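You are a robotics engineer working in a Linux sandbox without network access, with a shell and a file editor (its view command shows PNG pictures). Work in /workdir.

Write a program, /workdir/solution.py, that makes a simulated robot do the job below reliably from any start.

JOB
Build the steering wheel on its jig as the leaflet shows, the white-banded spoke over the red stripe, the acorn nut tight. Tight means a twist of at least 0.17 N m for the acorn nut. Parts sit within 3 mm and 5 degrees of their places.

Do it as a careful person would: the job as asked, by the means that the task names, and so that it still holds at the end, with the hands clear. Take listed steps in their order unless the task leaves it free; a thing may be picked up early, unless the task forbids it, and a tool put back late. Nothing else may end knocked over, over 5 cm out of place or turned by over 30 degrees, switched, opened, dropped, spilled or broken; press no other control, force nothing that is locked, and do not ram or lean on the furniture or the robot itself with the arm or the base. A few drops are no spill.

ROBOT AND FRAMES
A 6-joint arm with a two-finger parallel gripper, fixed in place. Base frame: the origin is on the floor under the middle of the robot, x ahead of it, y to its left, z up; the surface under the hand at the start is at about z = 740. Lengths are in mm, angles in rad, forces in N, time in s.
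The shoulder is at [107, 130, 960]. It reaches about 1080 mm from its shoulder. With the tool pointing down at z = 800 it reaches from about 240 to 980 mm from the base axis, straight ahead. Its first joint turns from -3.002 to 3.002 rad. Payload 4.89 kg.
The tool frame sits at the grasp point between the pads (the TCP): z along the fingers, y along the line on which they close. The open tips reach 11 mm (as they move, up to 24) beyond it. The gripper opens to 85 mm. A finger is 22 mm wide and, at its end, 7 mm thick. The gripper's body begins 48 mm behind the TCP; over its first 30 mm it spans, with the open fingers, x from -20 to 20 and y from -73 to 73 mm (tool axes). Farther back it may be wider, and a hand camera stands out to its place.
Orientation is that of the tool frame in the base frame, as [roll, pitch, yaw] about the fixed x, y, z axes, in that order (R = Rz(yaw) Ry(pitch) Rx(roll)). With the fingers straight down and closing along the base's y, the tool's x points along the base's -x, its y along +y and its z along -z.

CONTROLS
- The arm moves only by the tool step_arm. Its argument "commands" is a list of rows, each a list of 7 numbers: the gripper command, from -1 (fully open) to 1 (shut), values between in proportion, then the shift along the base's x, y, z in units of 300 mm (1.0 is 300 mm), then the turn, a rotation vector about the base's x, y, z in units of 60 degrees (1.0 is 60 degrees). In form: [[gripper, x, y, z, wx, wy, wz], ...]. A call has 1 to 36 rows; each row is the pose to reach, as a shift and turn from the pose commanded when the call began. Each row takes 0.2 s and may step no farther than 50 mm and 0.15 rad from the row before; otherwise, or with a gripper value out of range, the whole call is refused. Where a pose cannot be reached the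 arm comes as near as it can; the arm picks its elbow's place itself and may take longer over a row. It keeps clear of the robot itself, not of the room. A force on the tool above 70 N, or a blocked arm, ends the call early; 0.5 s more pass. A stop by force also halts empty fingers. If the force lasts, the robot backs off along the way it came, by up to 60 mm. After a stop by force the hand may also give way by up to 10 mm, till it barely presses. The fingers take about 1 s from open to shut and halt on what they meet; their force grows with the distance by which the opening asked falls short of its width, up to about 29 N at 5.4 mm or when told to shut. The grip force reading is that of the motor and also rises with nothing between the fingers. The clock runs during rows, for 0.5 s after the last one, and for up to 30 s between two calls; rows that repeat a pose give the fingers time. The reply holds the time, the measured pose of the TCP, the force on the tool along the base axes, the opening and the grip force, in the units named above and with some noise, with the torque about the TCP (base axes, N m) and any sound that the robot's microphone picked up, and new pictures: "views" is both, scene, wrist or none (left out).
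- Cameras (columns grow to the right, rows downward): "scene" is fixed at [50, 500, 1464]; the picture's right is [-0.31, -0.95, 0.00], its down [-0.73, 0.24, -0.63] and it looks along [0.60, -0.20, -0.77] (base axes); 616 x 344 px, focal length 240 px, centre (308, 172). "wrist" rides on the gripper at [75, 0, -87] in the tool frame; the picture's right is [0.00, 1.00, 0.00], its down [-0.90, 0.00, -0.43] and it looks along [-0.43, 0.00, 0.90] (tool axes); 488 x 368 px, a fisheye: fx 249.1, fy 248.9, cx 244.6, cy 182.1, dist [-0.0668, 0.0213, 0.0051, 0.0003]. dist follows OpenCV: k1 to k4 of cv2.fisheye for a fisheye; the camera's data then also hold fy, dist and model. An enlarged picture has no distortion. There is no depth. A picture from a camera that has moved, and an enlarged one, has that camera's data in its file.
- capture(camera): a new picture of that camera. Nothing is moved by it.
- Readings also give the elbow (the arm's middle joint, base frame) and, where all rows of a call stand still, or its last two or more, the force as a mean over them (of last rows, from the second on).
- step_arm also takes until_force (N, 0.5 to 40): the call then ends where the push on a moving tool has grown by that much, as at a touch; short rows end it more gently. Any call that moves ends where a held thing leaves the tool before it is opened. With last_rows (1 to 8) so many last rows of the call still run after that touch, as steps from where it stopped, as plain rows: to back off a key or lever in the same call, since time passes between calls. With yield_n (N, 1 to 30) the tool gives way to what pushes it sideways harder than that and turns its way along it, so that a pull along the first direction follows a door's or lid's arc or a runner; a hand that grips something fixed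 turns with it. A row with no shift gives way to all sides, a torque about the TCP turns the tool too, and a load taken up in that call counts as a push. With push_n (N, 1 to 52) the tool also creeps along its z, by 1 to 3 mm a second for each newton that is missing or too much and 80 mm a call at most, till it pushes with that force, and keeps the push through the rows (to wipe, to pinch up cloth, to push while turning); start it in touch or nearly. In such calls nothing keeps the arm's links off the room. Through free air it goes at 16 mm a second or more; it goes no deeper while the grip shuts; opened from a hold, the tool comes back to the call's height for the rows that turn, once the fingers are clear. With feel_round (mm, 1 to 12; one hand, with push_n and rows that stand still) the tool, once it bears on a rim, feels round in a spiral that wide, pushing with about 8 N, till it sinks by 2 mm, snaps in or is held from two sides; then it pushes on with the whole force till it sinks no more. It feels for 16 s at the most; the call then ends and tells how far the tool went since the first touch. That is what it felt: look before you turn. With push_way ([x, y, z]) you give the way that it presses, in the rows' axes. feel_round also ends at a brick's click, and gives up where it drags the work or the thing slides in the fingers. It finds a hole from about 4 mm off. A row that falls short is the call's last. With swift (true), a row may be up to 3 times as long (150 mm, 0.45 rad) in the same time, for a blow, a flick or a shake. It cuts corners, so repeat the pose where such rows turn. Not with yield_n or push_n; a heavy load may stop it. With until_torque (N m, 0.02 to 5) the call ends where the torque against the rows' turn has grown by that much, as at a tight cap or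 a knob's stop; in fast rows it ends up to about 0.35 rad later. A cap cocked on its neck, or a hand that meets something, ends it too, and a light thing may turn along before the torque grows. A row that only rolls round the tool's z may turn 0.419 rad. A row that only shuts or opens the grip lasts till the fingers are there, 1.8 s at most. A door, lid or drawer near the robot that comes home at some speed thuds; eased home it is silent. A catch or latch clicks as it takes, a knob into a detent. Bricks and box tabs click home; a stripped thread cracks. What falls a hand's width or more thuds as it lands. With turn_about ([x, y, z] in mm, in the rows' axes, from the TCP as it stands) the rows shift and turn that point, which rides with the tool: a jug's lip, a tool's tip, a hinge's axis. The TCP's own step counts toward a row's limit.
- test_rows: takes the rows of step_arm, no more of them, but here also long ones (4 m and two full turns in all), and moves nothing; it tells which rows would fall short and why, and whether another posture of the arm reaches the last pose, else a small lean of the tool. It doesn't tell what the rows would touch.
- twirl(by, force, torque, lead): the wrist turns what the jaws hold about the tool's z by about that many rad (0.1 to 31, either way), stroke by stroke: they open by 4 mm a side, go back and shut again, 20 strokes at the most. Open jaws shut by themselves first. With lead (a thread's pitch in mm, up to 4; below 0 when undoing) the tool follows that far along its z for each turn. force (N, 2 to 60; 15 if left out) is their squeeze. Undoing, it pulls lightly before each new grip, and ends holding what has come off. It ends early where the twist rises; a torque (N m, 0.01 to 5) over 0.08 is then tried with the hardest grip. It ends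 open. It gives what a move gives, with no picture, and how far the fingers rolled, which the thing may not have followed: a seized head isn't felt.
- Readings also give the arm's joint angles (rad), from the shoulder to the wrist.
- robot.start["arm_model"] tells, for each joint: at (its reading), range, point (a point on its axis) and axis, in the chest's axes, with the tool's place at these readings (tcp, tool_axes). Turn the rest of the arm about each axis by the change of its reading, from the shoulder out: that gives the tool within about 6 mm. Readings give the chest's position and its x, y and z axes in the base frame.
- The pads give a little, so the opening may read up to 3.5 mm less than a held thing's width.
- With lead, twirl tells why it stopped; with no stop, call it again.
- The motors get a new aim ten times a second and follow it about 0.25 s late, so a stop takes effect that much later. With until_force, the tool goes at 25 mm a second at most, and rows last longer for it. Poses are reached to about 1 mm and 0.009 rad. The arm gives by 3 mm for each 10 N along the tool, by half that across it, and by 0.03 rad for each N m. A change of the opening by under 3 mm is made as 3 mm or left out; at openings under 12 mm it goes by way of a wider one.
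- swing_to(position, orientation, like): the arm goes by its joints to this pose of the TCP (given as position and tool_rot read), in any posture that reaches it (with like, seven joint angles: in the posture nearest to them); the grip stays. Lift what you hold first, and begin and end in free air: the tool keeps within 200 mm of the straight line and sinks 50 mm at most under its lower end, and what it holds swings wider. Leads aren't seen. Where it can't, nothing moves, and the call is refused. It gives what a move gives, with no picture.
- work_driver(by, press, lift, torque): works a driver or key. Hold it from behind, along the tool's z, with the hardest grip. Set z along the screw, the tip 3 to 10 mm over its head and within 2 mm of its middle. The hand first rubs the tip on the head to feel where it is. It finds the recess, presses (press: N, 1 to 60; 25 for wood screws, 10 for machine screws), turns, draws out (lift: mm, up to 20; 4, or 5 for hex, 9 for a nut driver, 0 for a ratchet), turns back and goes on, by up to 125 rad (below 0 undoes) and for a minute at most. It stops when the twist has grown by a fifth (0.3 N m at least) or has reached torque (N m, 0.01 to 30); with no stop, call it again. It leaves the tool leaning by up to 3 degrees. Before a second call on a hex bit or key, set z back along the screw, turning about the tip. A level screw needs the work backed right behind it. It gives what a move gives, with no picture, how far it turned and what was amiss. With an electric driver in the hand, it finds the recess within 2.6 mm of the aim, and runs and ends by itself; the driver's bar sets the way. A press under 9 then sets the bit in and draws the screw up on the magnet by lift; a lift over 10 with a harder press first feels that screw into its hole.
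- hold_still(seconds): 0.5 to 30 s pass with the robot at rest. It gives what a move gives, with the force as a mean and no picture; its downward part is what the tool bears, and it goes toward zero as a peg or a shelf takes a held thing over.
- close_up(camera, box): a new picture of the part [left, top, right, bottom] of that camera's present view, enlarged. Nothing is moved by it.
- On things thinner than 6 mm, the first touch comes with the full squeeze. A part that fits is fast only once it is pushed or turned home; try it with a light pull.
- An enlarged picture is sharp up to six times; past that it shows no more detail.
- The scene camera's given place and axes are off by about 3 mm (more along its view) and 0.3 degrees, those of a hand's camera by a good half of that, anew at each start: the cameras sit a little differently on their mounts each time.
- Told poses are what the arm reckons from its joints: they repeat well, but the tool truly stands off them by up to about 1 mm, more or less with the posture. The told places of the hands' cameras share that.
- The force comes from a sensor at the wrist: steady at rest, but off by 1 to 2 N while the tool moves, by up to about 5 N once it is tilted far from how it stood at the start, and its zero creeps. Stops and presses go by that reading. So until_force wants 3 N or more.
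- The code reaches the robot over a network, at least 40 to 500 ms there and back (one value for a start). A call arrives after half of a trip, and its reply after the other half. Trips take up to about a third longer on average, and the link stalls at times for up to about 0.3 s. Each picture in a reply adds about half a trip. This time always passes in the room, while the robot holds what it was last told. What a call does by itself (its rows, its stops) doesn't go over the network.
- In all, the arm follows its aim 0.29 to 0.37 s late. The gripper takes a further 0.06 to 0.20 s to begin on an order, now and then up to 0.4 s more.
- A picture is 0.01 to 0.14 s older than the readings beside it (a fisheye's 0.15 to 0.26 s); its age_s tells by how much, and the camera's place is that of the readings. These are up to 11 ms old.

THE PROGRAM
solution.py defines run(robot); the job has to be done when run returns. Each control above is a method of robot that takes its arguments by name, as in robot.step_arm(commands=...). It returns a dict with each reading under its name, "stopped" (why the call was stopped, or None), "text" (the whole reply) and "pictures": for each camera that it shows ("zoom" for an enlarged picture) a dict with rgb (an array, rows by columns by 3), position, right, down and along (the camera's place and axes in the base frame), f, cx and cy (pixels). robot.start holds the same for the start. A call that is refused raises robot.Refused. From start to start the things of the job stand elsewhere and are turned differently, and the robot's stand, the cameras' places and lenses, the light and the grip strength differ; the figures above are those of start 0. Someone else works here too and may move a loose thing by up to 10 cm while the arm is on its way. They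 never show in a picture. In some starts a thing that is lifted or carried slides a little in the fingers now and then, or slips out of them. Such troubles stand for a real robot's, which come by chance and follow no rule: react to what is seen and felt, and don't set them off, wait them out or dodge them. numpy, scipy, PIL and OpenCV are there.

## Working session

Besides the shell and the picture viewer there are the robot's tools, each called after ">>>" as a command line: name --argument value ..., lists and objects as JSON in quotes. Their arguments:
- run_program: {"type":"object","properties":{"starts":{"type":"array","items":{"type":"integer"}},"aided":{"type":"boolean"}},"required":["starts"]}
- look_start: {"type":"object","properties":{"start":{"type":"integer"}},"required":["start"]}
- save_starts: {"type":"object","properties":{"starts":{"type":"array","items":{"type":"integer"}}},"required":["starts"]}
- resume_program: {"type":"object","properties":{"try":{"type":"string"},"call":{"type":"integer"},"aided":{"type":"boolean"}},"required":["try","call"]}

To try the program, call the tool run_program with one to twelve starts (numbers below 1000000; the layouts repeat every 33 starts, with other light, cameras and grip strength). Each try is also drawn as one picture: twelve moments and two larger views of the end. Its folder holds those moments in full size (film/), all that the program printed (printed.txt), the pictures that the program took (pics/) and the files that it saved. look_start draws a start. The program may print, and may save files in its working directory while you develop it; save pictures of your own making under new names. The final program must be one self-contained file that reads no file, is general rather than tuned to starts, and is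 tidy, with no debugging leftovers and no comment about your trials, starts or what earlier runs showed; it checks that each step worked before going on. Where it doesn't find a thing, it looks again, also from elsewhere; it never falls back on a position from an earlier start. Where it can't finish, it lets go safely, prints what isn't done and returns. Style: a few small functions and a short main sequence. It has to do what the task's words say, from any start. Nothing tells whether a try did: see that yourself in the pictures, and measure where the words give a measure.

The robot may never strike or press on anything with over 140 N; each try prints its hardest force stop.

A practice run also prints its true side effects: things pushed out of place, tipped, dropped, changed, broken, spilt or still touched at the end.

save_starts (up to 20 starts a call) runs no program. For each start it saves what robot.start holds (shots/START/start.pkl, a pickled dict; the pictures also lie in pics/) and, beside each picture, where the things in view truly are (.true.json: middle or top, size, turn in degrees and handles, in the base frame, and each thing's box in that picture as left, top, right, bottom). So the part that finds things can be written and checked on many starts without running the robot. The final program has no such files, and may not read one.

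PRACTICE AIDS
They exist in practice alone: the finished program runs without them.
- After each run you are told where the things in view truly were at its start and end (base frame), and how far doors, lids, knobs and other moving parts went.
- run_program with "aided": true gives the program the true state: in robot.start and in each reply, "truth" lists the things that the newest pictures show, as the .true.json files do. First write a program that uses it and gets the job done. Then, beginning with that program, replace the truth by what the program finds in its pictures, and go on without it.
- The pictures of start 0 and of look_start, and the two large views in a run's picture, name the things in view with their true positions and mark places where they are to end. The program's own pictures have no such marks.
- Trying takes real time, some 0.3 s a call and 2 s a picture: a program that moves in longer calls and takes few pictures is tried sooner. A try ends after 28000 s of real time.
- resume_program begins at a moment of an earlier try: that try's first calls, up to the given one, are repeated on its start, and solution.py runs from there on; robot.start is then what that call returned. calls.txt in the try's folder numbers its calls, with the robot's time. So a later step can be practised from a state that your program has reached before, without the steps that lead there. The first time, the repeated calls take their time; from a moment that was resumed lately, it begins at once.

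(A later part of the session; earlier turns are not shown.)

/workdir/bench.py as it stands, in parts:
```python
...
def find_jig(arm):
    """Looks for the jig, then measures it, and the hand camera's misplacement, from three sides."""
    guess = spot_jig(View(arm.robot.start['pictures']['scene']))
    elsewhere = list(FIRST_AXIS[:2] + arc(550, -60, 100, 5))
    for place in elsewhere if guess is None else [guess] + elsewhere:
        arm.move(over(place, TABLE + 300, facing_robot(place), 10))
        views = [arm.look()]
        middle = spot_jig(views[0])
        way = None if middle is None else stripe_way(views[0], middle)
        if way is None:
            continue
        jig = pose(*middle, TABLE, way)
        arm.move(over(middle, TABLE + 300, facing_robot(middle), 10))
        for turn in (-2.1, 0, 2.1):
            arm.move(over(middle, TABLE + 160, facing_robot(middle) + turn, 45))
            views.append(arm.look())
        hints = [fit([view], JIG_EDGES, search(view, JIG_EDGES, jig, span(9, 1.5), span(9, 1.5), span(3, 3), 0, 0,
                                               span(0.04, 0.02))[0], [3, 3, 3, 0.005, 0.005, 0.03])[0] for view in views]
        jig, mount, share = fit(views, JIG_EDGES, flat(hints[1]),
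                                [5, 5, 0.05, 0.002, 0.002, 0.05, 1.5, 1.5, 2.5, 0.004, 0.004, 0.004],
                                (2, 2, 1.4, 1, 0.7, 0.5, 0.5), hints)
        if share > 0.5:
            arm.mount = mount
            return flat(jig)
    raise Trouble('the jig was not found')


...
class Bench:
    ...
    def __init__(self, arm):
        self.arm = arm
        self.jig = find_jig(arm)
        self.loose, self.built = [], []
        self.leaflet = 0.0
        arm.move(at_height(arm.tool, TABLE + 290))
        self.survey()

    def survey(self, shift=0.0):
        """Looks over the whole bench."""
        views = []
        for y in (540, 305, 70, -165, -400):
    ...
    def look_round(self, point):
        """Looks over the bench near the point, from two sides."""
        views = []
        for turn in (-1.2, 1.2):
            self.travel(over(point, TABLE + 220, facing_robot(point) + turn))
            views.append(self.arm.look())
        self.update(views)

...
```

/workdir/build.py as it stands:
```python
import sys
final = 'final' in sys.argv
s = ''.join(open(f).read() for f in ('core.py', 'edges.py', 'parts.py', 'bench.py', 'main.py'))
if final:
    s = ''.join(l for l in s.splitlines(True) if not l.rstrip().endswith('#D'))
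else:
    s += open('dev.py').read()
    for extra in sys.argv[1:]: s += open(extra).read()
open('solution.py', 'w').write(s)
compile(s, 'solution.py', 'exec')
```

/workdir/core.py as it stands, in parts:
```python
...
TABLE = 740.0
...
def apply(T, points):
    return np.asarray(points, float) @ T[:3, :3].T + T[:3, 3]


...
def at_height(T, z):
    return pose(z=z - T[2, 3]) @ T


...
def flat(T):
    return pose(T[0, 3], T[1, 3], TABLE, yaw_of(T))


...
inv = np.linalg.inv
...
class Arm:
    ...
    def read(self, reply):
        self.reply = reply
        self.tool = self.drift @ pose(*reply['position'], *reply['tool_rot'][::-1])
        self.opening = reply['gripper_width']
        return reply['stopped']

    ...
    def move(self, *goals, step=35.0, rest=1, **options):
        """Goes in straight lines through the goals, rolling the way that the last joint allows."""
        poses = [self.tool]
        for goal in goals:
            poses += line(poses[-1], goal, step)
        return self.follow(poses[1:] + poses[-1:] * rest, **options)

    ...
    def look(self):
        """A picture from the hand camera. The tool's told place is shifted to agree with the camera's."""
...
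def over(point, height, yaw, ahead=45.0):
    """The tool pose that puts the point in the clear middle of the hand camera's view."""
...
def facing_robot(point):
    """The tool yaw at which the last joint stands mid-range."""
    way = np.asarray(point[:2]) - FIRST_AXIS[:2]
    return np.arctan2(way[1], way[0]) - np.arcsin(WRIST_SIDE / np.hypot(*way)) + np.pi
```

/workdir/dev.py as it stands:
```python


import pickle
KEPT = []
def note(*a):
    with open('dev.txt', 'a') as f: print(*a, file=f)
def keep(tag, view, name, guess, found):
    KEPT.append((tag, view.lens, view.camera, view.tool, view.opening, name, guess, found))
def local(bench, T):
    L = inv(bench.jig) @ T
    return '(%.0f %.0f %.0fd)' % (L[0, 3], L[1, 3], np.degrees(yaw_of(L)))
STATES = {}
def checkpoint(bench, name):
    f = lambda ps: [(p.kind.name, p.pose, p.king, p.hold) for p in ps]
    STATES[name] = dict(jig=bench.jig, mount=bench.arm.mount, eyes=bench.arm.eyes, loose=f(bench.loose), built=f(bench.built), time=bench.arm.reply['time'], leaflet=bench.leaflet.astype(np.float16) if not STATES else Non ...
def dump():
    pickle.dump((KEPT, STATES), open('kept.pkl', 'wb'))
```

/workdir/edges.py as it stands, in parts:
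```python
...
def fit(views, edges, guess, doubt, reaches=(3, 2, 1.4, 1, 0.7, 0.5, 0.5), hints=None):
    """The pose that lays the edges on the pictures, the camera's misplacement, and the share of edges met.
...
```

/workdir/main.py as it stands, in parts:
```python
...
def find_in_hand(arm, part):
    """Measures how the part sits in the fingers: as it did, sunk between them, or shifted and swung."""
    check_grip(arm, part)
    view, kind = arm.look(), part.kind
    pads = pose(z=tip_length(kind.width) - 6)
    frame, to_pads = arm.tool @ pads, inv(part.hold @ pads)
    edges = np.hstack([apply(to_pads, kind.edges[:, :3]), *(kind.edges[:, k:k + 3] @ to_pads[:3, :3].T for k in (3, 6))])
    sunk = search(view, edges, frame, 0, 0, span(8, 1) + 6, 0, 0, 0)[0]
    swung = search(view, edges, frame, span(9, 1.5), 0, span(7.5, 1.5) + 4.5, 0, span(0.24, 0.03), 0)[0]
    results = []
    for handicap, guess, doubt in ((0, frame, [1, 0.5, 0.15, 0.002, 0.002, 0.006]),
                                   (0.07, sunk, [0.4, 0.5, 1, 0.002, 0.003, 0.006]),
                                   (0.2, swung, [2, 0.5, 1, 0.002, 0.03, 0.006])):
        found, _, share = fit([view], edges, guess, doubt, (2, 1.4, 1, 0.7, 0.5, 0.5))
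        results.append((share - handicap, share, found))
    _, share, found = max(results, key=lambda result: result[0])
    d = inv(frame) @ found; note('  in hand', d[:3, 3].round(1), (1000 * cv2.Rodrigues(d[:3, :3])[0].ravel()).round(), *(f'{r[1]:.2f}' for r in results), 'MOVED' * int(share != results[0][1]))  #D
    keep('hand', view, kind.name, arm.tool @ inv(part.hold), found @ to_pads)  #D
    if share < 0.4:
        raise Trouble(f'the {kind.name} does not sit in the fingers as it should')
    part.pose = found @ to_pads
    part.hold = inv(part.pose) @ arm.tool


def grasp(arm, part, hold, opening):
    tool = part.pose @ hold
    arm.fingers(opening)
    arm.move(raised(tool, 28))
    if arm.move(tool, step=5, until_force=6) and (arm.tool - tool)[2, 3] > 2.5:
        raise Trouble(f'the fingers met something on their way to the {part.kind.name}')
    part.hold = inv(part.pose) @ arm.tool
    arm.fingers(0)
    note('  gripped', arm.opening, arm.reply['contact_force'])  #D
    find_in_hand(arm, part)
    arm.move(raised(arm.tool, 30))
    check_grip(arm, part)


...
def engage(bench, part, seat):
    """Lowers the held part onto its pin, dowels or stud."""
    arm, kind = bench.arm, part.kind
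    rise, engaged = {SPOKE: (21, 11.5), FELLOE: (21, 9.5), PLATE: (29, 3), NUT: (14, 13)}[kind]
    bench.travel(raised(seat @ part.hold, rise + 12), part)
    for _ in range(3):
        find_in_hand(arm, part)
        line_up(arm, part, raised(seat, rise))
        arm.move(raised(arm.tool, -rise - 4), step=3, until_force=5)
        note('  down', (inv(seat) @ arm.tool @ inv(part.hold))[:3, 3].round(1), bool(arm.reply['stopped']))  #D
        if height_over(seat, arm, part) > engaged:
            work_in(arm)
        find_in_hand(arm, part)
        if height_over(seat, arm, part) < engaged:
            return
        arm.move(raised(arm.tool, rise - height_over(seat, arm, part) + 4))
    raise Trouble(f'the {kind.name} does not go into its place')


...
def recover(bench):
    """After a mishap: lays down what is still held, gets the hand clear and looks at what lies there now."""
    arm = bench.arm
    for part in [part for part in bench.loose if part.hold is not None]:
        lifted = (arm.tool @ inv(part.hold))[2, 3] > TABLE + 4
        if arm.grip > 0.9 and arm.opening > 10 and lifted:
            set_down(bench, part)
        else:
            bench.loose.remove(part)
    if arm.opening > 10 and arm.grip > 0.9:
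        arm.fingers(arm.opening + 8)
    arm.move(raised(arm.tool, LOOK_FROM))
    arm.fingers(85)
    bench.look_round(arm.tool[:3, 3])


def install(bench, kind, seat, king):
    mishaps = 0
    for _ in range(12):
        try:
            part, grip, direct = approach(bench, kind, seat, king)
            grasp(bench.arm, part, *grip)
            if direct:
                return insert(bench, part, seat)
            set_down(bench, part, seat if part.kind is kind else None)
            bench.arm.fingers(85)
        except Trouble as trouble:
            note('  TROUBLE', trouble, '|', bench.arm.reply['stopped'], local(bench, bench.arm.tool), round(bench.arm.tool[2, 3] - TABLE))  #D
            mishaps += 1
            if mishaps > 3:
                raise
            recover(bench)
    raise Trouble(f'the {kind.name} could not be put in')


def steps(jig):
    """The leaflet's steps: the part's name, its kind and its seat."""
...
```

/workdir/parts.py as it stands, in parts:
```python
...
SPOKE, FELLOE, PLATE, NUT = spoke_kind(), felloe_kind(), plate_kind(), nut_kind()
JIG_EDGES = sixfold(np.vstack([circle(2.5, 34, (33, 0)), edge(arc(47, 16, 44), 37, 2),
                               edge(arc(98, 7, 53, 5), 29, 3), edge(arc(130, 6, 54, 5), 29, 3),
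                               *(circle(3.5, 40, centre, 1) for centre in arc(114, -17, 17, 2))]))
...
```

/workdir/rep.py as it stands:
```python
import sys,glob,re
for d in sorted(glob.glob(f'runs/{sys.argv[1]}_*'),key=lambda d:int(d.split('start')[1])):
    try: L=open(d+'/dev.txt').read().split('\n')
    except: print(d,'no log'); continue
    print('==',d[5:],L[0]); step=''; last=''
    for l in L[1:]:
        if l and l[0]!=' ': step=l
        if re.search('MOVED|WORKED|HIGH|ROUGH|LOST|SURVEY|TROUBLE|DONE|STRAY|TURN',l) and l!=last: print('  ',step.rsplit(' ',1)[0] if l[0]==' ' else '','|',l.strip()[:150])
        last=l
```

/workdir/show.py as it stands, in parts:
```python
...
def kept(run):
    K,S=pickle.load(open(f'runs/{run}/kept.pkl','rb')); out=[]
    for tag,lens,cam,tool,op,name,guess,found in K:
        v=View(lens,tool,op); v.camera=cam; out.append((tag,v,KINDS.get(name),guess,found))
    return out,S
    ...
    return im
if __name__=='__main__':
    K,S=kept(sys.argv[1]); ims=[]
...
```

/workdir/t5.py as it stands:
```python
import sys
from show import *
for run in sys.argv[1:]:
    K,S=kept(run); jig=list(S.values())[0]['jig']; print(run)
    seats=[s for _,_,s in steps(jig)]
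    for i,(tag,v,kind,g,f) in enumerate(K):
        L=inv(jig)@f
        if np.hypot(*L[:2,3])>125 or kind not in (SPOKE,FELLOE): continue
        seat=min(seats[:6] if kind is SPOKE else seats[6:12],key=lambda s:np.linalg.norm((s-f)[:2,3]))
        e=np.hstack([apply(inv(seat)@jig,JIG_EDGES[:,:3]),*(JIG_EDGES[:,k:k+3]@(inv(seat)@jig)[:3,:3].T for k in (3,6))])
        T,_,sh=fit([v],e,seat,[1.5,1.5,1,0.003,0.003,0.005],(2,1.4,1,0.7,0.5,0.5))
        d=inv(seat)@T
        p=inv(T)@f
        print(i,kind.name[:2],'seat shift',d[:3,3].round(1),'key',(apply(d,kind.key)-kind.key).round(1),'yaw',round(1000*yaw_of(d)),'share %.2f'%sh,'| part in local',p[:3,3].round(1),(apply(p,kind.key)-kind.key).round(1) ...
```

```bash
cd /workdir && python t5.py 017_start1 017_start7 017_start14 | awk '{print}' | cut -c1-75 | awk 'NR%3==1 || /017/' ; grep -n -B6 -A2 "left the tool" runs/017_start*/dev.txt | cut -c1-170 | grep -v approach
```

```text
017_start1
4 sp seat shift [ 0.2 -0.   0.6] key [0.2 0.  0.6] yaw 0 share 0.86 | part 
8 sp seat shift [-0.  -0.2  0.8] key [-0.  -0.2  0.9] yaw 1 share 0.84 | pa
13 sp seat shift [-0.7 -0.3  0.4] key [-0.7 -0.3  0.4] yaw 0 share 0.83 | p
17 sp seat shift [-0.6  0.3  0.6] key [-0.6  0.3  0.6] yaw 1 share 0.79 | p
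22 fe seat shift [-0.   0.4  1.2] key [-0.   0.4  1.2] yaw 1 share 0.43 | p
25 fe seat shift [-0.2 -0.2  1.1] key [-0.2 -0.2  1.1] yaw -4 share 0.36 | 
29 fe seat shift [-0.4 -0.   0.9] key [-0.4 -0.   0.9] yaw 0 share 0.45 | p
33 fe seat shift [-0.4  0.2 -0. ] key [-0.4  0.2 -0. ] yaw 0 share 0.54 | p
38 fe seat shift [ 0.5 -0.4  0.7] key [ 0.5 -0.4  0.7] yaw -2 share 0.28 | 
43 fe seat shift [-0.8 -0.3  0.3] key [-0.8 -0.3  0.3] yaw -1 share 0.41 | 
017_start7
2 sp seat shift [-0.  -0.5  0.9] key [-0.  -0.5  0.8] yaw -1 share 0.65 | p
7 sp seat shift [-0.2 -0.3  0.4] key [-0.2 -0.3  0.5] yaw 1 share 0.74 | pa
11 sp seat shift [-0.3 -0.8  0.8] key [-0.3 -0.9  0.8] yaw 0 share 0.76 | p
17 sp seat shift [ 0.1 -0.3  0.5] key [ 0.1 -0.4  0.6] yaw 2 share 0.77 | p
21 fe seat shift [-0.2 -0.9  0.7] key [-0.2 -0.9  0.7] yaw 0 share 0.61 | p
26 fe seat shift [-0.3 -0.3 -0.5] key [-0.3 -0.3 -0.5] yaw 2 share 0.64 | p
31 fe seat shift [-0.5 -0.7 -0.1] key [-0.5 -0.7 -0.1] yaw -1 share 0.55 | 
35 fe seat shift [-0.6 -0.6  0.9] key [-0.6 -0.6  0.9] yaw 2 share 0.40 | p
38 fe seat shift [-0.4 -0.7  0.8] key [-0.4 -0.7  0.8] yaw 1 share 0.35 | p
44 fe seat shift [-1.  -0.2 -0.9] key [-1.  -0.2 -0.9] yaw 1 share 0.31 | p
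017_start14
2 sp seat shift [-0.3  0.1  0.4] key [-0.3  0.   0.4] yaw 1 share 0.83 | pa
6 sp seat shift [-0.1 -0.1  0.4] key [-0.1 -0.2  0.4] yaw 1 share 0.92 | pa
11 sp seat shift [-0.1 -0.5  0.5] key [-0.1 -0.5  0.5] yaw 1 share 0.85 | p
15 sp seat shift [-0.4 -0.5  0.5] key [-0.4 -0.5  0.4] yaw 1 share 0.88 | p
21 fe seat shift [-0.4 -0.1 -0.3] key [-0.4 -0.1 -0.3] yaw 0 share 0.64 | p
25 fe seat shift [-0.   0.1 -0.1] key [-0.   0.1 -0.1] yaw 0 share 0.61 | p
30 fe seat shift [-0.1 -0.2 -0.3] key [-0.1 -0.2 -0.3] yaw 1 share 0.59 | p
34 fe seat shift [-0.8  0.  -0.1] key [-0.8  0.  -0.1] yaw -1 share 0.38 | 
runs/017_start13/dev.txt-111-  pressed 0.5 True 
runs/017_start13/dev.txt-112-felloe 2 556.8
runs/017_start13/dev.txt-115-  gripped 32.5 [-0.5, 0.3, -0.1]
runs/017_start13/dev.txt-116-  in hand [ 0.3 -1.3 -0.1] [-0. -1.  3.] 0.84 0.83 0.74 
runs/017_start13/dev.txt:117:  TROUBLE the arm was stopped on its way: stopped in row 5: the held thing left the tool; the commanded pose is now the measured one | stoppe
--
runs/017_start13/dev.txt-134-  pressed 0.5 True 
runs/017_start13/dev.txt-135-felloe 4 646.0
runs/017_start13/dev.txt-138-  gripped 32.5 [-0.6, 0.3, -0.7]
runs/017_start13/dev.txt-139-  in hand [ 0.2 -1.4 -0. ] [-0. -0. -1.] 0.85 0.82 0.72 
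runs/017_start13/dev.txt:140:  TROUBLE the arm was stopped on its way: stopped in row 4: the held thing left the tool; the commanded pose is now the measured one | stoppe
--
runs/017_start7/dev.txt-90-  pressed 0.1 True 
runs/017_start7/dev.txt-91-felloe 4 402.7
runs/017_start7/dev.txt-94-  gripped 32.5 [-0.1, 0.3, 0.6]
runs/017_start7/dev.txt-95-  in hand [ 0.1 -1.2  0. ] [-0.  0. -4.] 0.62 0.61 0.57 
runs/017_start7/dev.txt:96:  TROUBLE the felloe is not in the fingers | stopped in row 2: the held thing left the tool; the commanded pose is now the measured one (-165 -
--
runs/017_start7/dev.txt-135-  pressed 0.4 True 
runs/017_start7/dev.txt-136-felloe 6 601.3
runs/017_start7/dev.txt-139-  gripped 32.5 [0.0, 0.1, 1.2]
runs/017_start7/dev.txt-140-  in hand [-0.3 -0.3  0. ] [-0.  1. -5.] 0.65 0.62 0.66 
runs/017_start7/dev.txt:141:  TROUBLE the arm was stopped on its way: stopped in row 5: the held thing left the tool; the commanded pose is now the measured one | stopped
```

```bash
cd /workdir && grep -n -B4 "left the tool" runs/017_start*/calls.txt | cut -c1-220; head -12 runs/017_start13/calls.txt | cut -c1-200; ls runs/017_start13/pics | head -12;  ls runs/017_start13/pics | wc -l
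```

```text
1 3.1 s step_arm
2 3.2 s capture
3 4.3 s step_arm
4 8.7 s step_arm
5 8.7 s capture
6 13.0 s step_arm
7 13.1 s capture
8 17.4 s step_arm
9 17.5 s capture
10 21.1 s step_arm
11 27.6 s step_arm
12 27.6 s capture
000_scene.json
000_scene.png
000_wrist.json
000_wrist.png
002_wrist.json
002_wrist.png
006_wrist.json
006_wrist.png
008_wrist.json
008_wrist.png
011_wrist.json
011_wrist.png
196
```

```bash
cd /workdir && cat > t6.py <<'EOF'
import sys,json
from show import *
def load(run,n):
    d=json.load(open(f'runs/{run}/pics/{n}_wrist.json')); d['rgb']=cv2.imread(f'runs/{run}/pics/{n}_wrist.png')[:,:,::-1].copy()
    return d
def sub(T,E): return np.hstack([apply(T,E[:,:3]),*(E[:,k:k+3]@T[:3,:3].T for k in (3,6))])
if __name__=='__main__':
  for run in sys.argv[1:]:
    K,S=kept(run); s0=list(S.values())[0]; jig=s0['jig']; print(run, s0['mount'][:3,3].round(2), (1000*cv2.Rodrigues(s0['mount'][:3,:3])[0].ravel()).round(1))
    seats=[s for _,_,s in steps(jig)]
    V={}
    for i,(tag,v,kind,g,f) in enumerate(K):
        L=inv(jig)@f
        if np.hypot(*L[:2,3])>125 or kind is not SPOKE: continue
        k=min(range(6),key=lambda k:np.linalg.norm((seats[k]-f)[:2,3]))
        V.setdefault(k,[]).append(v)
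    J,M,sh=fit([V[k][0] for k in (0,2,4)],JIG_EDGES,jig,[5,5,0.05,0.002,0.002,0.05,1.5,1.5,2.5,0.004,0.004,0.004],(2,2,1.4,1,0.7,0.5,0.5))
    print(' jig',(inv(jig)@J)[:3,3].round(2),'mount change',M[:3,3].round(2),(1000*cv2.Rodrigues(M[:3,:3])[0].ravel()).round(1),sh)
    J=flat(J)
    for k in V:
        out=[]
        for v in V[k][:2]:
            v.camera=v.camera@M; seat=J@inv(jig)@seats[k]
            T,_,sh=fit([v],sub(inv(seat)@J,JIG_EDGES),seat,[1.5,1.5,1,0.003,0.003,0.005],(2,1.4,1,0.7,0.5,0.5))
            out.append((inv(seat)@T)[:3,3].round(1))
        print('  ',k,*out)
EOF
python t6.py 017_start13 017_start7 017_start1 017_start14
```

```text
017_start13 [-0.06 -0.37 -1.36] [-4.   3.2 -1.9]
 jig [ 0.03 -0.01  0.  ] mount change [ 1.62 -0.08  0.54] [-0.4 -4.2 -1.6] 0.874404
   0 [-0.1  0.1  0.2] [0.1 0.2 0.1]
   1 [ 0.3 -0.1  0.1] [ 0.2 -0.   0.2]
   2 [-0.1 -0.1  0. ] [0.1 0.  0.1]
   3 [-0.4  0.3 -0.4] [-0.1 -0.1  0.1]
   4 [ 0.1 -0.1 -0.2] [-0.  -0.2 -0.1]
   5 [-0.2  0.3 -0.2] [-0.  0.  0.]
017_start7 [ 1.37  0.87 -3.14] [ 2.9  3.8 -1.9]
 jig [ 0.02 -0.03  0.  ] mount change [ 0.79 -0.15  0.66] [ 0.  -2.2 -1.1] 0.7553727
   0 [-0.1 -0.1  0.4] [-0.  -0.2  0.3]
   1 [-0.1 -0.4  0. ] [ 0.1 -0.2  0. ]
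   2 [-0.   0.  -0.2] [ 0.2 -0.2  0.1]
   3 [0.5 0.1 0. ] [-0.2 -0.5  0.2]
   4 [ 0.1 -0.  -0.2] [ 0.2  0.1 -0. ]
   5 [ 0.2  0.  -0.1] [0.1 0.1 0.1]
017_start1 [ 0.74 -0.56 -0.94] [ 0.1  4.9 -2. ]
 jig [-0.    0.46  0.  ] mount change [0.62 0.06 0.78] [ 0.8 -2.7 -0.9] 0.7982621
   0 [ 0.1 -0.2  0.1] [0.1 0.2 0.3]
   1 [ 0.  -0.1 -0.1] [ 0.3 -0.   0.2]
   2 [-0.1  0.2  0.2] [-0.1  0.2  0.1]
   3 [ 0.   0.2 -0.1] [-0.1  0.   0.2]
   4 [-0.  -0.  -0.2] [ 0.1  0.  -0.1]
   5 [ 0.   0.1 -0. ] [ 0.1  0.3 -0. ]
017_start14 [-1.67  2.16 -1.46] [ 2.2  4.7 -1.7]
 jig [-0.21  0.18  0.  ] mount change [ 0.89 -0.1   0.41] [ 0.  -3.1 -1.5] 0.87556463
   0 [ 0.   0.1 -0. ] [0.1 0.1 0.1]
   1 [ 0.1 -0.1 -0.2] [-0.1 -0.1 -0. ]
   2 [-0.1 -0.1 -0. ] [-0. -0.  0.]
   3 [-0.3 -0.   0.1] [-0.4 -0.  -0.1]
   4 [ 0.  -0.1  0.1] [-0.3  0.1  0.1]
   5 [-0.3  0.2 -0.1] [-0.1  0.3  0.3]
```

```bash
cd /workdir && python - <<'EOF'
import re
b=open('bench.py').read()
b=b.replace("""        arm.move(over(middle, TABLE + 300, facing_robot(middle), 10))
        for turn in (-2.1, 0, 2.1):
            arm.move(over(middle, TABLE + 160, facing_robot(middle) + turn, 45))
            views.append(arm.look())
""","""        arm.move(over(middle, TABLE + 300, facing_robot(middle), 10))
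        for height, turn, ahead in ((170, 0, 45), (88, -2.1, 105), (88, 0, 105), (88, 2.1, 105)):
            arm.move(over(middle, TABLE + height, facing_robot(middle) + turn, ahead))
            views.append(arm.look())
""")
b=b.replace("""        if share > 0.5:
            arm.mount = mount
            return flat(jig)
""","""        arm.move(at_height(arm.tool, TABLE + 290))
        note('jig share', share)  #D
        if share > 0.5:
            arm.mount = mount
            return flat(jig)
""")
b=b.replace("""        arm.move(at_height(arm.tool, TABLE + 290))
        self.survey()""","""        self.survey()""")
open('bench.py','w').write(b)
m=open('main.py').read()
m=m.replace("""        results.append((share - handicap, share, found))
""","""        if not handicap or np.linalg.norm(apply(found, edges[:, :3]) - apply(frame, edges[:, :3]), axis=1).max() > 2.8:
            results.append((share - handicap, share, found))
""")
m=m.replace("SPOKE: (21, 11.5), FELLOE: (21, 9.5)","SPOKE: (21, 12.5), FELLOE: (21, 10)")
m=m.replace("""    note('  gripped', arm.opening, arm.reply['contact_force'])  #D
""","""    note('  gripped', arm.opening, arm.reply['contact_force'], arm.reply['time'])  #D
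""")
m=m.replace("""round(bench.arm.tool[2, 3] - TABLE))  #D""","""round(bench.arm.tool[2, 3] - TABLE), bench.arm.reply['time'])  #D""")
m=m.replace("""    bench.look_round(arm.tool[:3, 3])
""","""    bench.look_round(arm.tool[:3, 3])
    note('  STRAY' * int(len(bench.loose) + len(bench.built) != 14), len(bench.loose) + len(bench.built))  #D
""")
open('main.py','w').write(m)
r=open('rep.py').read().replace("L[0]); step","L[0][:14],L[1]); step").replace("[:150]","[:190].replace('the arm was stopped on its way: ','').replace('; the commanded pose is now the measured one','')").replace("l.strip()[:190]","re.sub(r'\\| stopped in row \\d+: the held.*one','',l.strip())[:190]")
open('rep.py','w').write(r)
EOF
python build.py && echo ok
```

```text
ok
```

>>> run_program --starts '[0,2,3,4,5,6,8,9,10,11,12,13]'

```text
start 0: the program ran to its end; ended at 877 s after 433 calls; force stops 0; side effects: none; picture: runs/018_start0/film.png
truly, at the start (base frame, mm): king spoke middle [297.0, 492.0, 749.0], turned 135.0 degrees; wheel spoke middle [348.0, 511.0, 749.0], turned 133.0 degrees; wheel spoke middle [411.0, 340.0, 749.0], turned -111.0 degrees; wheel spoke middle [381.0, 699.0, 749.0], turned 43.0 degrees; wheel spoke middle [533.0, 563.0, 749.0], turned 140.0 degrees; wheel spoke middle [231.0, 427.0, 749.0], turned 155.0 degrees; rim felloe middle [601.0, 76.0, 749.0], turned 13.0 degrees; rim felloe middle [822.0, -156.0, 749.0], turned 44.0 degrees; rim felloe middle [717.0, -36.0, 749.0], turned -14.0 degrees; rim felloe middle [942.0, 142.0, 749.0], turned 159.0 degrees; rim felloe middle [745.0, 122.0, 749.0], turned 32.0 degrees; rim felloe middle [882.0, 1.0, 749.0], turned -123.0 degrees; hub plate middle [787.0, 292.0, 748.0], turned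 15.0 degrees; acorn nut middle [1038.0, 86.0, 753.0], turned -149.0 degrees
truly, at the end (base frame, mm): king spoke middle [656.0, 373.0, 769.0], turned 45.0 degrees; wheel spoke middle [508.0, 224.0, 769.0], turned -135.0 degrees; wheel spoke middle [554.0, 399.0, 769.0], turned 105.0 degrees; wheel spoke middle [682.0, 272.0, 769.0], turned -15.0 degrees; wheel spoke middle [480.0, 325.0, 769.0], turned 165.0 degrees; wheel spoke middle [608.0, 197.0, 769.0], turned -75.0 degrees; rim felloe middle [657.0, 374.0, 778.0], turned 45.0 degrees; rim felloe middle [686.0, 271.0, 778.0], turned -15.0 degrees; rim felloe middle [477.0, 326.0, 778.0], turned 165.0 degrees; rim felloe middle [609.0, 195.0, 778.0], turned -75.0 degrees; rim felloe middle [553.0, 402.0, 778.0], turned 105.0 degrees; rim felloe middle [506.0, 222.0, 778.0], turned -135.0 degrees; hub plate middle [581.0, 298.0, 785.0], turned -44.0 degrees; acorn nut middle [581.0, 298.0, 806.0], turned 139.0 degrees; leaflet middle [779.0, 596.0, 873.0], turned -53.0 degrees

start 2: the program ran to its end; ended at 763 s after 363 calls; force stops 0; side effects: none; picture: runs/018_start2/film.png
truly, at the start (base frame, mm): king spoke middle [250.0, 548.0, 749.0], turned -65.0 degrees; wheel spoke middle [327.0, 357.0, 749.0], turned 30.0 degrees; wheel spoke middle [357.0, 755.0, 749.0], turned -144.0 degrees; wheel spoke middle [455.0, 532.0, 749.0], turned -148.0 degrees; wheel spoke middle [231.0, 455.0, 749.0], turned -36.0 degrees; wheel spoke middle [457.0, 730.0, 749.0], turned -117.0 degrees; rim felloe middle [481.0, 140.0, 749.0], turned 33.0 degrees; rim felloe middle [736.0, -70.0, 749.0], turned 45.0 degrees; rim felloe middle [648.0, 162.0, 749.0], turned 82.0 degrees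; rim felloe middle [747.0, 40.0, 749.0], turned -152.0 degrees; rim felloe middle [703.0, 436.0, 749.0], turned -110.0 degrees; rim felloe middle [895.0, 11.0, 749.0], turned -133.0 degrees; hub plate middle [841.0, 179.0, 748.0], turned 146.0 degrees; acorn nut middle [704.0, -123.0, 753.0], turned 36.0 degrees
truly, at the end (base frame, mm): king spoke middle [620.0, 408.0, 769.0], turned 45.0 degrees; wheel spoke middle [519.0, 435.0, 769.0], turned 105.0 degrees; wheel spoke middle [647.0, 306.0, 769.0], turned -15.0 degrees; wheel spoke middle [444.0, 361.0, 769.0], turned 165.0 degrees; wheel spoke middle [471.0, 259.0, 769.0], turned -135.0 degrees; wheel spoke middle [573.0, 233.0, 769.0], turned -75.0 degrees; rim felloe middle [622.0, 410.0, 778.0], turned 45.0 degrees; rim felloe middle [574.0, 230.0, 778.0], turned -75.0 degrees; rim felloe middle [442.0, 361.0, 778.0], turned 165.0 degrees; rim felloe middle [470.0, 258.0, 778.0], turned -136.0 degrees; rim felloe middle [518.0, 437.0, 778.0], turned 105.0 degrees; rim felloe middle [649.0, 306.0, 778.0], turned -15.0 degrees; hub plate middle [546.0, 334.0, 785.0], turned 93.0 degrees; acorn nut middle [546.0, 334.0, 806.0], turned 24.0 degrees; leaflet middle [782.0, 617.0, 873.0], turned -50.0 degrees

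start 3: the program ran to its end; ended at 858 s after 450 calls; force stops 0; side effects: wh felloe5 is still touched; picture: runs/018_start3/film.png
truly, at the start (base frame, mm): king spoke middle [213.0, 507.0, 749.0], turned 113.0 degrees; wheel spoke middle [301.0, 357.0, 749.0], turned -140.0 degrees; wheel spoke middle [270.0, 566.0, 749.0], turned 130.0 degrees; wheel spoke middle [405.0, 634.0, 749.0], turned 171.0 degrees; wheel spoke middle [495.0, 516.0, 749.0], turned -126.0 degrees; wheel spoke middle [107.0, 480.0, 749.0], turned 147.0 degrees; rim felloe middle [552.0, 26.0, 749.0], turned 70.0 degrees; rim felloe middle [685.0, -87.0, 749.0], turned 57.0 degrees; rim felloe middle [634.0, 80.0, 749.0], turned 47.0 degrees; rim felloe middle [756.0, -50.0, 749.0], turned 45.0 degrees; rim felloe middle [698.0, 111.0, 749.0], turned 46.0 degrees; rim felloe middle [858.0, -3.0, 749.0], turned -8.0 degrees; hub plate middle [748.0, 269.0, 748.0], turned 108.0 degrees; acorn nut middle [896.0, 159.0, 753.0], turned 62.0 degrees
truly, at the end (base frame, mm): king spoke middle [584.0, 373.0, 769.0], turned 45.0 degrees; wheel spoke middle [409.0, 326.0, 769.0], turned 165.0 degrees; wheel spoke middle [436.0, 225.0, 769.0], turned -135.0 degrees; wheel spoke middle [538.0, 197.0, 769.0], turned -75.0 degrees; wheel spoke middle [483.0, 400.0, 769.0], turned 105.0 degrees; wheel spoke middle [612.0, 271.0, 769.0], turned -15.0 degrees; rim felloe middle [407.0, 326.0, 778.0], turned 165.0 degrees; rim felloe middle [539.0, 194.0, 778.0], turned -75.0 degrees; rim felloe middle [586.0, 375.0, 778.0], turned 45.0 degrees; rim felloe middle [435.0, 223.0, 778.0], turned -135.0 degrees; rim felloe middle [483.0, 402.0, 778.0], turned 105.0 degrees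; rim felloe middle [615.0, 271.0, 787.0], turned -15.0 degrees; hub plate middle [779.0, 228.0, 748.0], turned 109.0 degrees; acorn nut middle [896.0, 159.0, 753.0], turned 62.0 degrees; leaflet middle [824.0, 517.0, 873.0], turned -43.0 degrees
Not done: the felloe does not go home

start 4: the program ran to its end; ended at 765 s after 403 calls; force stops 0; side effects: wh felloe5 is still touched; picture: runs/018_start4/film.png
truly, at the start (base frame, mm): king spoke middle [371.0, 372.0, 749.0], turned 137.0 degrees; wheel spoke middle [465.0, 381.0, 749.0], turned 146.0 degrees; wheel spoke middle [663.0, 365.0, 749.0], turned -150.0 degrees; wheel spoke middle [570.0, 481.0, 749.0], turned -169.0 degrees; wheel spoke middle [341.0, 225.0, 749.0], turned 140.0 degrees; wheel spoke middle [397.0, 263.0, 749.0], turned -44.0 degrees; rim felloe middle [647.0, -66.0, 749.0], turned -133.0 degrees; rim felloe middle [849.0, -271.0, 749.0], turned -143.0 degrees; rim felloe middle [780.0, -67.0, 749.0], turned 46.0 degrees; rim felloe middle [984.0, -183.0, 749.0], turned 62.0 degrees; rim felloe middle [853.0, -40.0, 749.0], turned 36.0 degrees; rim felloe middle [1017.0, -31.0, 749.0], turned 144.0 degrees; hub plate middle [866.0, 111.0, 748.0], turned 89.0 degrees; acorn nut middle [929.0, -4.0, 753.0], turned 139.0 degrees
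truly, at the end (base frame, mm): king spoke middle [726.0, 231.0, 769.0], turned 45.0 degrees; wheel spoke middle [578.0, 83.0, 769.0], turned -135.0 degrees; wheel spoke middle [624.0, 259.0, 769.0], turned 105.0 degrees; wheel spoke middle [754.0, 130.0, 769.0], turned -15.0 degrees; wheel spoke middle [679.0, 55.0, 769.0], turned -75.0 degrees; wheel spoke middle [550.0, 184.0, 769.0], turned 165.0 degrees; rim felloe middle [729.0, 233.0, 778.0], turned 45.0 degrees; rim felloe middle [576.0, 80.0, 778.0], turned -136.0 degrees; rim felloe middle [624.0, 261.0, 778.0], turned 106.0 degrees; rim felloe middle [680.0, 53.0, 778.0], turned -75.0 degrees; rim felloe middle [548.0, 185.0, 778.0], turned 165.0 degrees; rim felloe middle [681.0, 54.0, 801.0], turned -75.0 degrees; hub plate middle [481.0, 383.0, 748.0], turned 89.0 degrees; acorn nut middle [929.0, -4.0, 753.0], turned 139.0 degrees; leaflet middle [985.0, 358.0, 873.0], turned -41.0 degrees
Not done: the felloe does not go into its place

start 5: the program ran to its end; ended at 569 s after 285 calls; force stops 0; side effects: wh spoke4 is still touched; picture: runs/018_start5/film.png
truly, at the start (base frame, mm): king spoke middle [378.0, 346.0, 749.0], turned 38.0 degrees; wheel spoke middle [431.0, 138.0, 749.0], turned 123.0 degrees; wheel spoke middle [532.0, 473.0, 749.0], turned -145.0 degrees; wheel spoke middle [428.0, 597.0, 749.0], turned 144.0 degrees; wheel spoke middle [199.0, 366.0, 749.0], turned 140.0 degrees; wheel spoke middle [300.0, 460.0, 749.0], turned 154.0 degrees; rim felloe middle [577.0, -14.0, 749.0], turned 28.0 degrees; rim felloe middle [706.0, -173.0, 749.0], turned -111.0 degrees; rim felloe middle [642.0, 81.0, 749.0], turned 74.0 degrees; rim felloe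 middle [823.0, -104.0, 749.0], turned 111.0 degrees; rim felloe middle [746.0, 273.0, 749.0], turned 141.0 degrees; rim felloe middle [962.0, -24.0, 749.0], turned -145.0 degrees; hub plate middle [786.0, 144.0, 748.0], turned 120.0 degrees; acorn nut middle [759.0, -10.0, 753.0], turned 36.0 degrees; leaflet middle [742.0, 569.0, 873.0], turned -47.0 degrees
truly, at the end (base frame, mm): king spoke middle [620.0, 337.0, 769.0], turned 45.0 degrees; wheel spoke middle [445.0, 290.0, 769.0], turned 165.0 degrees; wheel spoke middle [519.0, 365.0, 769.0], turned 105.0 degrees; wheel spoke middle [428.0, 597.0, 749.0], turned 144.0 degrees; wheel spoke middle [574.0, 160.0, 772.0], turned -75.0 degrees; wheel spoke middle [472.0, 188.0, 769.0], turned -135.0 degrees; rim felloe middle [577.0, -14.0, 749.0], turned 28.0 degrees; rim felloe middle [675.0, 45.0, 749.0], turned 103.0 degrees; rim felloe middle [823.0, -104.0, 749.0], turned 111.0 degrees; rim felloe middle [746.0, 273.0, 749.0], turned 141.0 degrees; rim felloe middle [962.0, -24.0, 749.0], turned -145.0 degrees; hub plate middle [786.0, 144.0, 748.0], turned 120.0 degrees; acorn nut middle [759.0, -10.0, 753.0], turned 36.0 degrees; leaflet middle [742.0, 569.0, 873.0], turned -47.0 degrees
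Not done: the spoke does not go home

start 6: the program ran to its end; ended at 593 s after 307 calls; force stops 0; side effects: wh felloe1 is still touched; picture: runs/018_start6/film.png
truly, at the start (base frame, mm): king spoke middle [719.0, 453.0, 749.0], turned -24.0 degrees; wheel spoke middle [447.0, 410.0, 749.0], turned 129.0 degrees; wheel spoke middle [238.0, 342.0, 749.0], turned -50.0 degrees; wheel spoke middle [536.0, 522.0, 749.0], turned -119.0 degrees; wheel spoke middle [306.0, 341.0, 749.0], turned 135.0 degrees; wheel spoke middle [330.0, 427.0, 749.0], turned 130.0 degrees; rim felloe middle [641.0, 39.0, 749.0], turned 51.0 degrees; rim felloe middle [1036.0, -199.0, 749.0], turned -163.0 degrees; rim felloe middle [805.0, 36.0, 749.0], turned 49.0 degrees; rim felloe middle [858.0, -143.0, 749.0], turned 48.0 degrees; rim felloe middle [879.0, 120.0, 749.0], turned 143.0 degrees; rim felloe middle [941.0, -73.0, 749.0], turned 35.0 degrees; hub plate middle [847.0, 256.0, 748.0], turned 36.0 degrees; acorn nut middle [969.0, 5.0, 753.0], turned 163.0 degrees
truly, at the end (base frame, mm): king spoke middle [726.0, 302.0, 769.0], turned 45.0 degrees; wheel spoke middle [624.0, 329.0, 769.0], turned 105.0 degrees; wheel spoke middle [754.0, 201.0, 769.0], turned -15.0 degrees; wheel spoke middle [550.0, 255.0, 769.0], turned 165.0 degrees; wheel spoke middle [577.0, 154.0, 769.0], turned -135.0 degrees; wheel spoke middle [679.0, 126.0, 769.0], turned -75.0 degrees; rim felloe middle [728.0, 304.0, 778.0], turned 45.0 degrees; rim felloe middle [1035.0, -195.0, 749.0], turned -147.0 degrees; rim felloe middle [624.0, 332.0, 778.0], turned 105.0 degrees; rim felloe middle [680.0, 124.0, 778.0], turned -75.0 degrees; rim felloe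 middle [548.0, 256.0, 778.0], turned 165.0 degrees; rim felloe middle [576.0, 151.0, 778.0], turned -135.0 degrees; hub plate middle [847.0, 256.0, 748.0], turned 36.0 degrees; acorn nut middle [969.0, 5.0, 753.0], turned 163.0 degrees; masking tape middle [1253.0, 9.0, 758.0], turned -31.0 degrees
Not done: the felloe does not sit in the fingers as it should

start 8: the program ran to its end; ended at 927 s after 397 calls; force stops 0; side effects: none; picture: runs/018_start8/film.png
truly, at the start (base frame, mm): king spoke middle [309.0, 343.0, 749.0], turned 135.0 degrees; wheel spoke middle [511.0, 487.0, 749.0], turned -25.0 degrees; wheel spoke middle [467.0, 283.0, 749.0], turned -144.0 degrees; wheel spoke middle [386.0, 414.0, 749.0], turned 4.0 degrees; wheel spoke middle [336.0, 144.0, 749.0], turned 132.0 degrees; wheel spoke middle [285.0, 279.0, 749.0], turned 146.0 degrees; rim felloe middle [618.0, -45.0, 749.0], turned 154.0 degrees; rim felloe middle [939.0, -192.0, 749.0], turned -134.0 degrees; rim felloe middle [684.0, -184.0, 749.0], turned 7.0 degrees; rim felloe middle [826.0, -192.0, 749.0], turned 45.0 degrees; rim felloe middle [761.0, 6.0, 749.0], turned 25.0 degrees; rim felloe middle [1016.0, -27.0, 749.0], turned 121.0 degrees; hub plate middle [822.0, 122.0, 748.0], turned -161.0 degrees; acorn nut middle [989.0, 90.0, 753.0], turned 104.0 degrees
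truly, at the end (base frame, mm): king spoke middle [656.0, 231.0, 769.0], turned 45.0 degrees; wheel spoke middle [683.0, 130.0, 769.0], turned -15.0 degrees; wheel spoke middle [554.0, 259.0, 769.0], turned 105.0 degrees; wheel spoke middle [609.0, 55.0, 769.0], turned -75.0 degrees; wheel spoke middle [480.0, 184.0, 769.0], turned 165.0 degrees; wheel spoke middle [507.0, 83.0, 769.0], turned -135.0 degrees; rim felloe middle [554.0, 261.0, 778.0], turned 105.0 degrees; rim felloe middle [610.0, 53.0, 778.0], turned -75.0 degrees; rim felloe middle [478.0, 185.0, 778.0], turned 164.0 degrees; rim felloe middle [505.0, 81.0, 778.0], turned -135.0 degrees; rim felloe middle [657.0, 233.0, 778.0], turned 45.0 degrees; rim felloe middle [685.0, 129.0, 778.0], turned -15.0 degrees; hub plate middle [582.0, 157.0, 785.0], turned 127.0 degrees; acorn nut middle [581.0, 157.0, 806.0], turned -53.0 degrees; leaflet middle [843.0, 430.0, 873.0], turned -51.0 degrees

start 9: the program ran to its end; ended at 829 s after 370 calls; force stops 0; side effects: none; picture: runs/018_start9/film.png
truly, at the start (base frame, mm): king spoke middle [346.0, 292.0, 749.0], turned 137.0 degrees; wheel spoke middle [365.0, 442.0, 749.0], turned 136.0 degrees; wheel spoke middle [444.0, 576.0, 749.0], turned -94.0 degrees; wheel spoke middle [604.0, 374.0, 749.0], turned -33.0 degrees; wheel spoke middle [390.0, 102.0, 749.0], turned -65.0 degrees; wheel spoke middle [234.0, 306.0, 749.0], turned 136.0 degrees; rim felloe middle [911.0, 69.0, 749.0], turned -85.0 degrees; rim felloe middle [823.0, -327.0, 749.0], turned 11.0 degrees; rim felloe middle [595.0, -42.0, 749.0], turned 118.0 degrees; rim felloe middle [745.0, -176.0, 749.0], turned 28.0 degrees; rim felloe middle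 [701.0, -65.0, 749.0], turned -48.0 degrees; rim felloe middle [915.0, -150.0, 749.0], turned -4.0 degrees; hub plate middle [779.0, 157.0, 748.0], turned 25.0 degrees; acorn nut middle [796.0, -55.0, 753.0], turned -60.0 degrees
truly, at the end (base frame, mm): king spoke middle [655.0, 231.0, 769.0], turned 45.0 degrees; wheel spoke middle [507.0, 83.0, 769.0], turned -135.0 degrees; wheel spoke middle [682.0, 130.0, 769.0], turned -15.0 degrees; wheel spoke middle [480.0, 184.0, 769.0], turned 165.0 degrees; wheel spoke middle [554.0, 258.0, 769.0], turned 105.0 degrees; wheel spoke middle [609.0, 55.0, 769.0], turned -75.0 degrees; rim felloe middle [478.0, 184.0, 778.0], turned 165.0 degrees; rim felloe middle [684.0, 129.0, 778.0], turned -15.0 degrees; rim felloe middle [553.0, 261.0, 778.0], turned 105.0 degrees; rim felloe middle [505.0, 81.0, 778.0], turned -135.0 degrees; rim felloe middle [657.0, 232.0, 778.0], turned 45.0 degrees; rim felloe middle [610.0, 53.0, 778.0], turned -75.0 degrees; hub plate middle [581.0, 157.0, 785.0], turned -48.0 degrees; acorn nut middle [581.0, 157.0, 806.0], turned -56.0 degrees; leaflet middle [771.0, 467.0, 873.0], turned -50.0 degrees

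start 10: the program ran to its end; ended at 1232 s after 666 calls; force stops 0; side effects: wh felloe0 is still touched; picture: runs/018_start10/film.png
truly, at the start (base frame, mm): king spoke middle [255.0, 500.0, 749.0], turned 131.0 degrees; wheel spoke middle [432.0, 573.0, 749.0], turned 145.0 degrees; wheel spoke middle [335.0, 554.0, 749.0], turned 142.0 degrees; wheel spoke middle [584.0, 581.0, 749.0], turned -75.0 degrees; wheel spoke middle [222.0, 357.0, 749.0], turned -46.0 degrees; wheel spoke middle [371.0, 371.0, 749.0], turned 50.0 degrees; rim felloe middle [625.0, 38.0, 749.0], turned 20.0 degrees; rim felloe middle [725.0, -100.0, 749.0], turned 43.0 degrees; rim felloe middle [968.0, 117.0, 749.0], turned 120.0 degrees; rim felloe middle [766.0, 119.0, 749.0], turned -15.0 degrees; rim felloe middle [528.0, 155.0, 749.0], turned 59.0 degrees; rim felloe middle [891.0, 245.0, 749.0], turned 153.0 degrees; hub plate middle [757.0, 309.0, 748.0], turned -50.0 degrees; acorn nut middle [632.0, 164.0, 753.0], turned 3.0 degrees
truly, at the end (base frame, mm): king spoke middle [620.0, 408.0, 769.0], turned 45.0 degrees; wheel spoke middle [573.0, 233.0, 769.0], turned -75.0 degrees; wheel spoke middle [472.0, 259.0, 769.0], turned -135.0 degrees; wheel spoke middle [444.0, 361.0, 769.0], turned 165.0 degrees; wheel spoke middle [648.0, 307.0, 769.0], turned -15.0 degrees; wheel spoke middle [519.0, 435.0, 769.0], turned 105.0 degrees; rim felloe middle [649.0, 307.0, 787.0], turned -15.0 degrees; rim felloe middle [470.0, 258.0, 778.0], turned -135.0 degrees; rim felloe middle [573.0, 229.0, 778.0], turned -75.0 degrees; rim felloe middle [519.0, 438.0, 778.0], turned 105.0 degrees; rim felloe middle [622.0, 410.0, 778.0], turned 45.0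 degrees; rim felloe middle [442.0, 361.0, 778.0], turned 164.0 degrees; hub plate middle [844.0, 37.0, 748.0], turned -50.0 degrees; acorn nut middle [638.0, 122.0, 753.0], turned 18.0 degrees; leaflet middle [814.0, 593.0, 873.0], turned -45.0 degrees
Not done: the felloe does not go home

start 11: the program ran to its end; ended at 899 s after 374 calls; force stops 0; side effects: none; picture: runs/018_start11/film.png
truly, at the start (base frame, mm): king spoke middle [288.0, 507.0, 749.0], turned 135.0 degrees; wheel spoke middle [330.0, 571.0, 749.0], turned 116.0 degrees; wheel spoke middle [457.0, 432.0, 749.0], turned -119.0 degrees; wheel spoke middle [535.0, 565.0, 749.0], turned -39.0 degrees; wheel spoke middle [268.0, 458.0, 749.0], turned 132.0 degrees; wheel spoke middle [241.0, 394.0, 749.0], turned 123.0 degrees; rim felloe middle [852.0, 239.0, 749.0], turned -132.0 degrees; rim felloe middle [795.0, -156.0, 749.0], turned 60.0 degrees; rim felloe middle [668.0, 32.0, 749.0], turned 134.0 degrees; rim felloe middle [847.0, -53.0, 749.0], turned 57.0 degrees; rim felloe middle [419.0, 223.0, 749.0], turned -141.0 degrees; rim felloe middle [923.0, 37.0, 749.0], turned 42.0 degrees; hub plate middle [746.0, 189.0, 748.0], turned -163.0 degrees; acorn nut middle [664.0, 116.0, 753.0], turned 145.0 degrees
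truly, at the end (base frame, mm): king spoke middle [655.0, 373.0, 769.0], turned 45.0 degrees; wheel spoke middle [609.0, 197.0, 769.0], turned -75.0 degrees; wheel spoke middle [554.0, 400.0, 769.0], turned 105.0 degrees; wheel spoke middle [480.0, 326.0, 769.0], turned 165.0 degrees; wheel spoke middle [507.0, 224.0, 769.0], turned -135.0 degrees; wheel spoke middle [683.0, 272.0, 769.0], turned -15.0 degrees; rim felloe middle [657.0, 374.0, 778.0], turned 46.0 degrees; rim felloe middle [685.0, 271.0, 778.0], turned -15.0 degrees; rim felloe middle [478.0, 326.0, 778.0], turned 165.0 degrees; rim felloe middle [609.0, 195.0, 778.0], turned -76.0 degrees; rim felloe middle [553.0, 401.0, 778.0], turned 105.0 degrees; rim felloe middle [505.0, 222.0, 778.0], turned -135.0 degrees; hub plate middle [582.0, 299.0, 785.0], turned 142.0 degrees; acorn nut middle [581.0, 298.0, 806.0], turned 139.0 degrees; leaflet middle [898.0, 442.0, 873.0], turned -35.0 degrees

start 12: the program ran to its end; ended at 802 s after 377 calls; force stops 0; side effects: none; picture: runs/018_start12/film.png
truly, at the start (base frame, mm): king spoke middle [495.0, 793.0, 749.0], turned 21.0 degrees; wheel spoke middle [414.0, 656.0, 749.0], turned 116.0 degrees; wheel spoke middle [681.0, 589.0, 749.0], turned -63.0 degrees; wheel spoke middle [534.0, 497.0, 749.0], turned -122.0 degrees; wheel spoke middle [378.0, 407.0, 749.0], turned 146.0 degrees; wheel spoke middle [374.0, 559.0, 749.0], turned 115.0 degrees; rim felloe middle [681.0, 77.0, 749.0], turned 45.0 degrees; rim felloe middle [900.0, -93.0, 749.0], turned 61.0 degrees; rim felloe middle [755.0, 157.0, 749.0], turned 28.0 degrees; rim felloe middle [934.0, 56.0, 749.0], turned 178.0 degrees; rim felloe middle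 [842.0, 204.0, 749.0], turned 41.0 degrees; rim felloe middle [1061.0, 201.0, 749.0], turned -91.0 degrees; hub plate middle [865.0, 369.0, 748.0], turned -32.0 degrees; acorn nut middle [934.0, 233.0, 753.0], turned -143.0 degrees
truly, at the end (base frame, mm): king spoke middle [727.0, 443.0, 769.0], turned 45.0 degrees; wheel spoke middle [753.0, 342.0, 769.0], turned -15.0 degrees; wheel spoke middle [625.0, 470.0, 769.0], turned 105.0 degrees; wheel spoke middle [552.0, 396.0, 769.0], turned 165.0 degrees; wheel spoke middle [577.0, 295.0, 769.0], turned -135.0 degrees; wheel spoke middle [679.0, 268.0, 769.0], turned -75.0 degrees; rim felloe middle [549.0, 396.0, 778.0], turned 165.0 degrees; rim felloe middle [680.0, 265.0, 778.0], turned -75.0 degrees; rim felloe middle [624.0, 473.0, 778.0], turned 105.0 degrees; rim felloe middle [577.0, 293.0, 778.0], turned -135.0 degrees; rim felloe middle [728.0, 444.0, 778.0], turned 45.0 degrees; rim felloe middle [756.0, 341.0, 778.0], turned -15.0 degrees; hub plate middle [652.0, 369.0, 785.0], turned -86.0 degrees; acorn nut middle [652.0, 369.0, 806.0], turned -155.0 degrees; leaflet middle [874.0, 632.0, 873.0], turned -44.0 degrees

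start 13: the program ran to its end; ended at 220 s after 124 calls; force stops 0; side effects: none; picture: runs/018_start13/film.png
truly, at the start (base frame, mm): king spoke middle [331.0, 530.0, 749.0], turned 138.0 degrees; wheel spoke middle [360.0, 561.0, 749.0], turned 137.0 degrees; wheel spoke middle [461.0, 535.0, 749.0], turned 128.0 degrees; wheel spoke middle [565.0, 599.0, 749.0], turned 140.0 degrees; wheel spoke middle [372.0, 320.0, 749.0], turned -68.0 degrees; wheel spoke middle [263.0, 508.0, 749.0], turned 151.0 degrees; rim felloe middle [691.0, 28.0, 749.0], turned 70.0 degrees; rim felloe middle [799.0, -81.0, 749.0], turned 44.0 degrees; rim felloe middle [574.0, 137.0, 749.0], turned 54.0 degrees; rim felloe middle [906.0, -76.0, 749.0], turned -121.0 degrees; rim felloe middle [804.0, 304.0, 749.0], turned 168.0 degrees; rim felloe middle [896.0, 53.0, 749.0], turned 47.0 degrees; hub plate middle [1048.0, 289.0, 748.0], turned -161.0 degrees; acorn nut middle [925.0, 138.0, 753.0], turned 9.0 degrees
truly, at the end (base frame, mm): king spoke middle [691.0, 408.0, 769.0], turned 45.0 degrees; wheel spoke middle [360.0, 561.0, 749.0], turned 137.0 degrees; wheel spoke middle [589.0, 435.0, 769.0], turned 105.0 degrees; wheel spoke middle [409.0, 344.0, 749.0], turned 111.0 degrees; wheel spoke middle [372.0, 320.0, 749.0], turned -68.0 degrees; wheel spoke middle [263.0, 508.0, 749.0], turned 151.0 degrees; rim felloe middle [691.0, 28.0, 749.0], turned 70.0 degrees; rim felloe middle [799.0, -81.0, 749.0], turned 44.0 degrees; rim felloe middle [574.0, 137.0, 749.0], turned 54.0 degrees; rim felloe middle [906.0, -76.0, 749.0], turned -121.0 degrees; rim felloe middle [804.0, 304.0, 749.0], turned 168.0 degrees; rim felloe middle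 [896.0, 53.0, 749.0], turned 47.0 degrees; hub plate middle [1048.0, 289.0, 748.0], turned -161.0 degrees; leaflet middle [812.0, 625.0, 873.0], turned -57.0 degrees
Not done: the arm was stopped on its way: stopped in row 6: the held thing left the tool; the commanded pose is now the measured one
```

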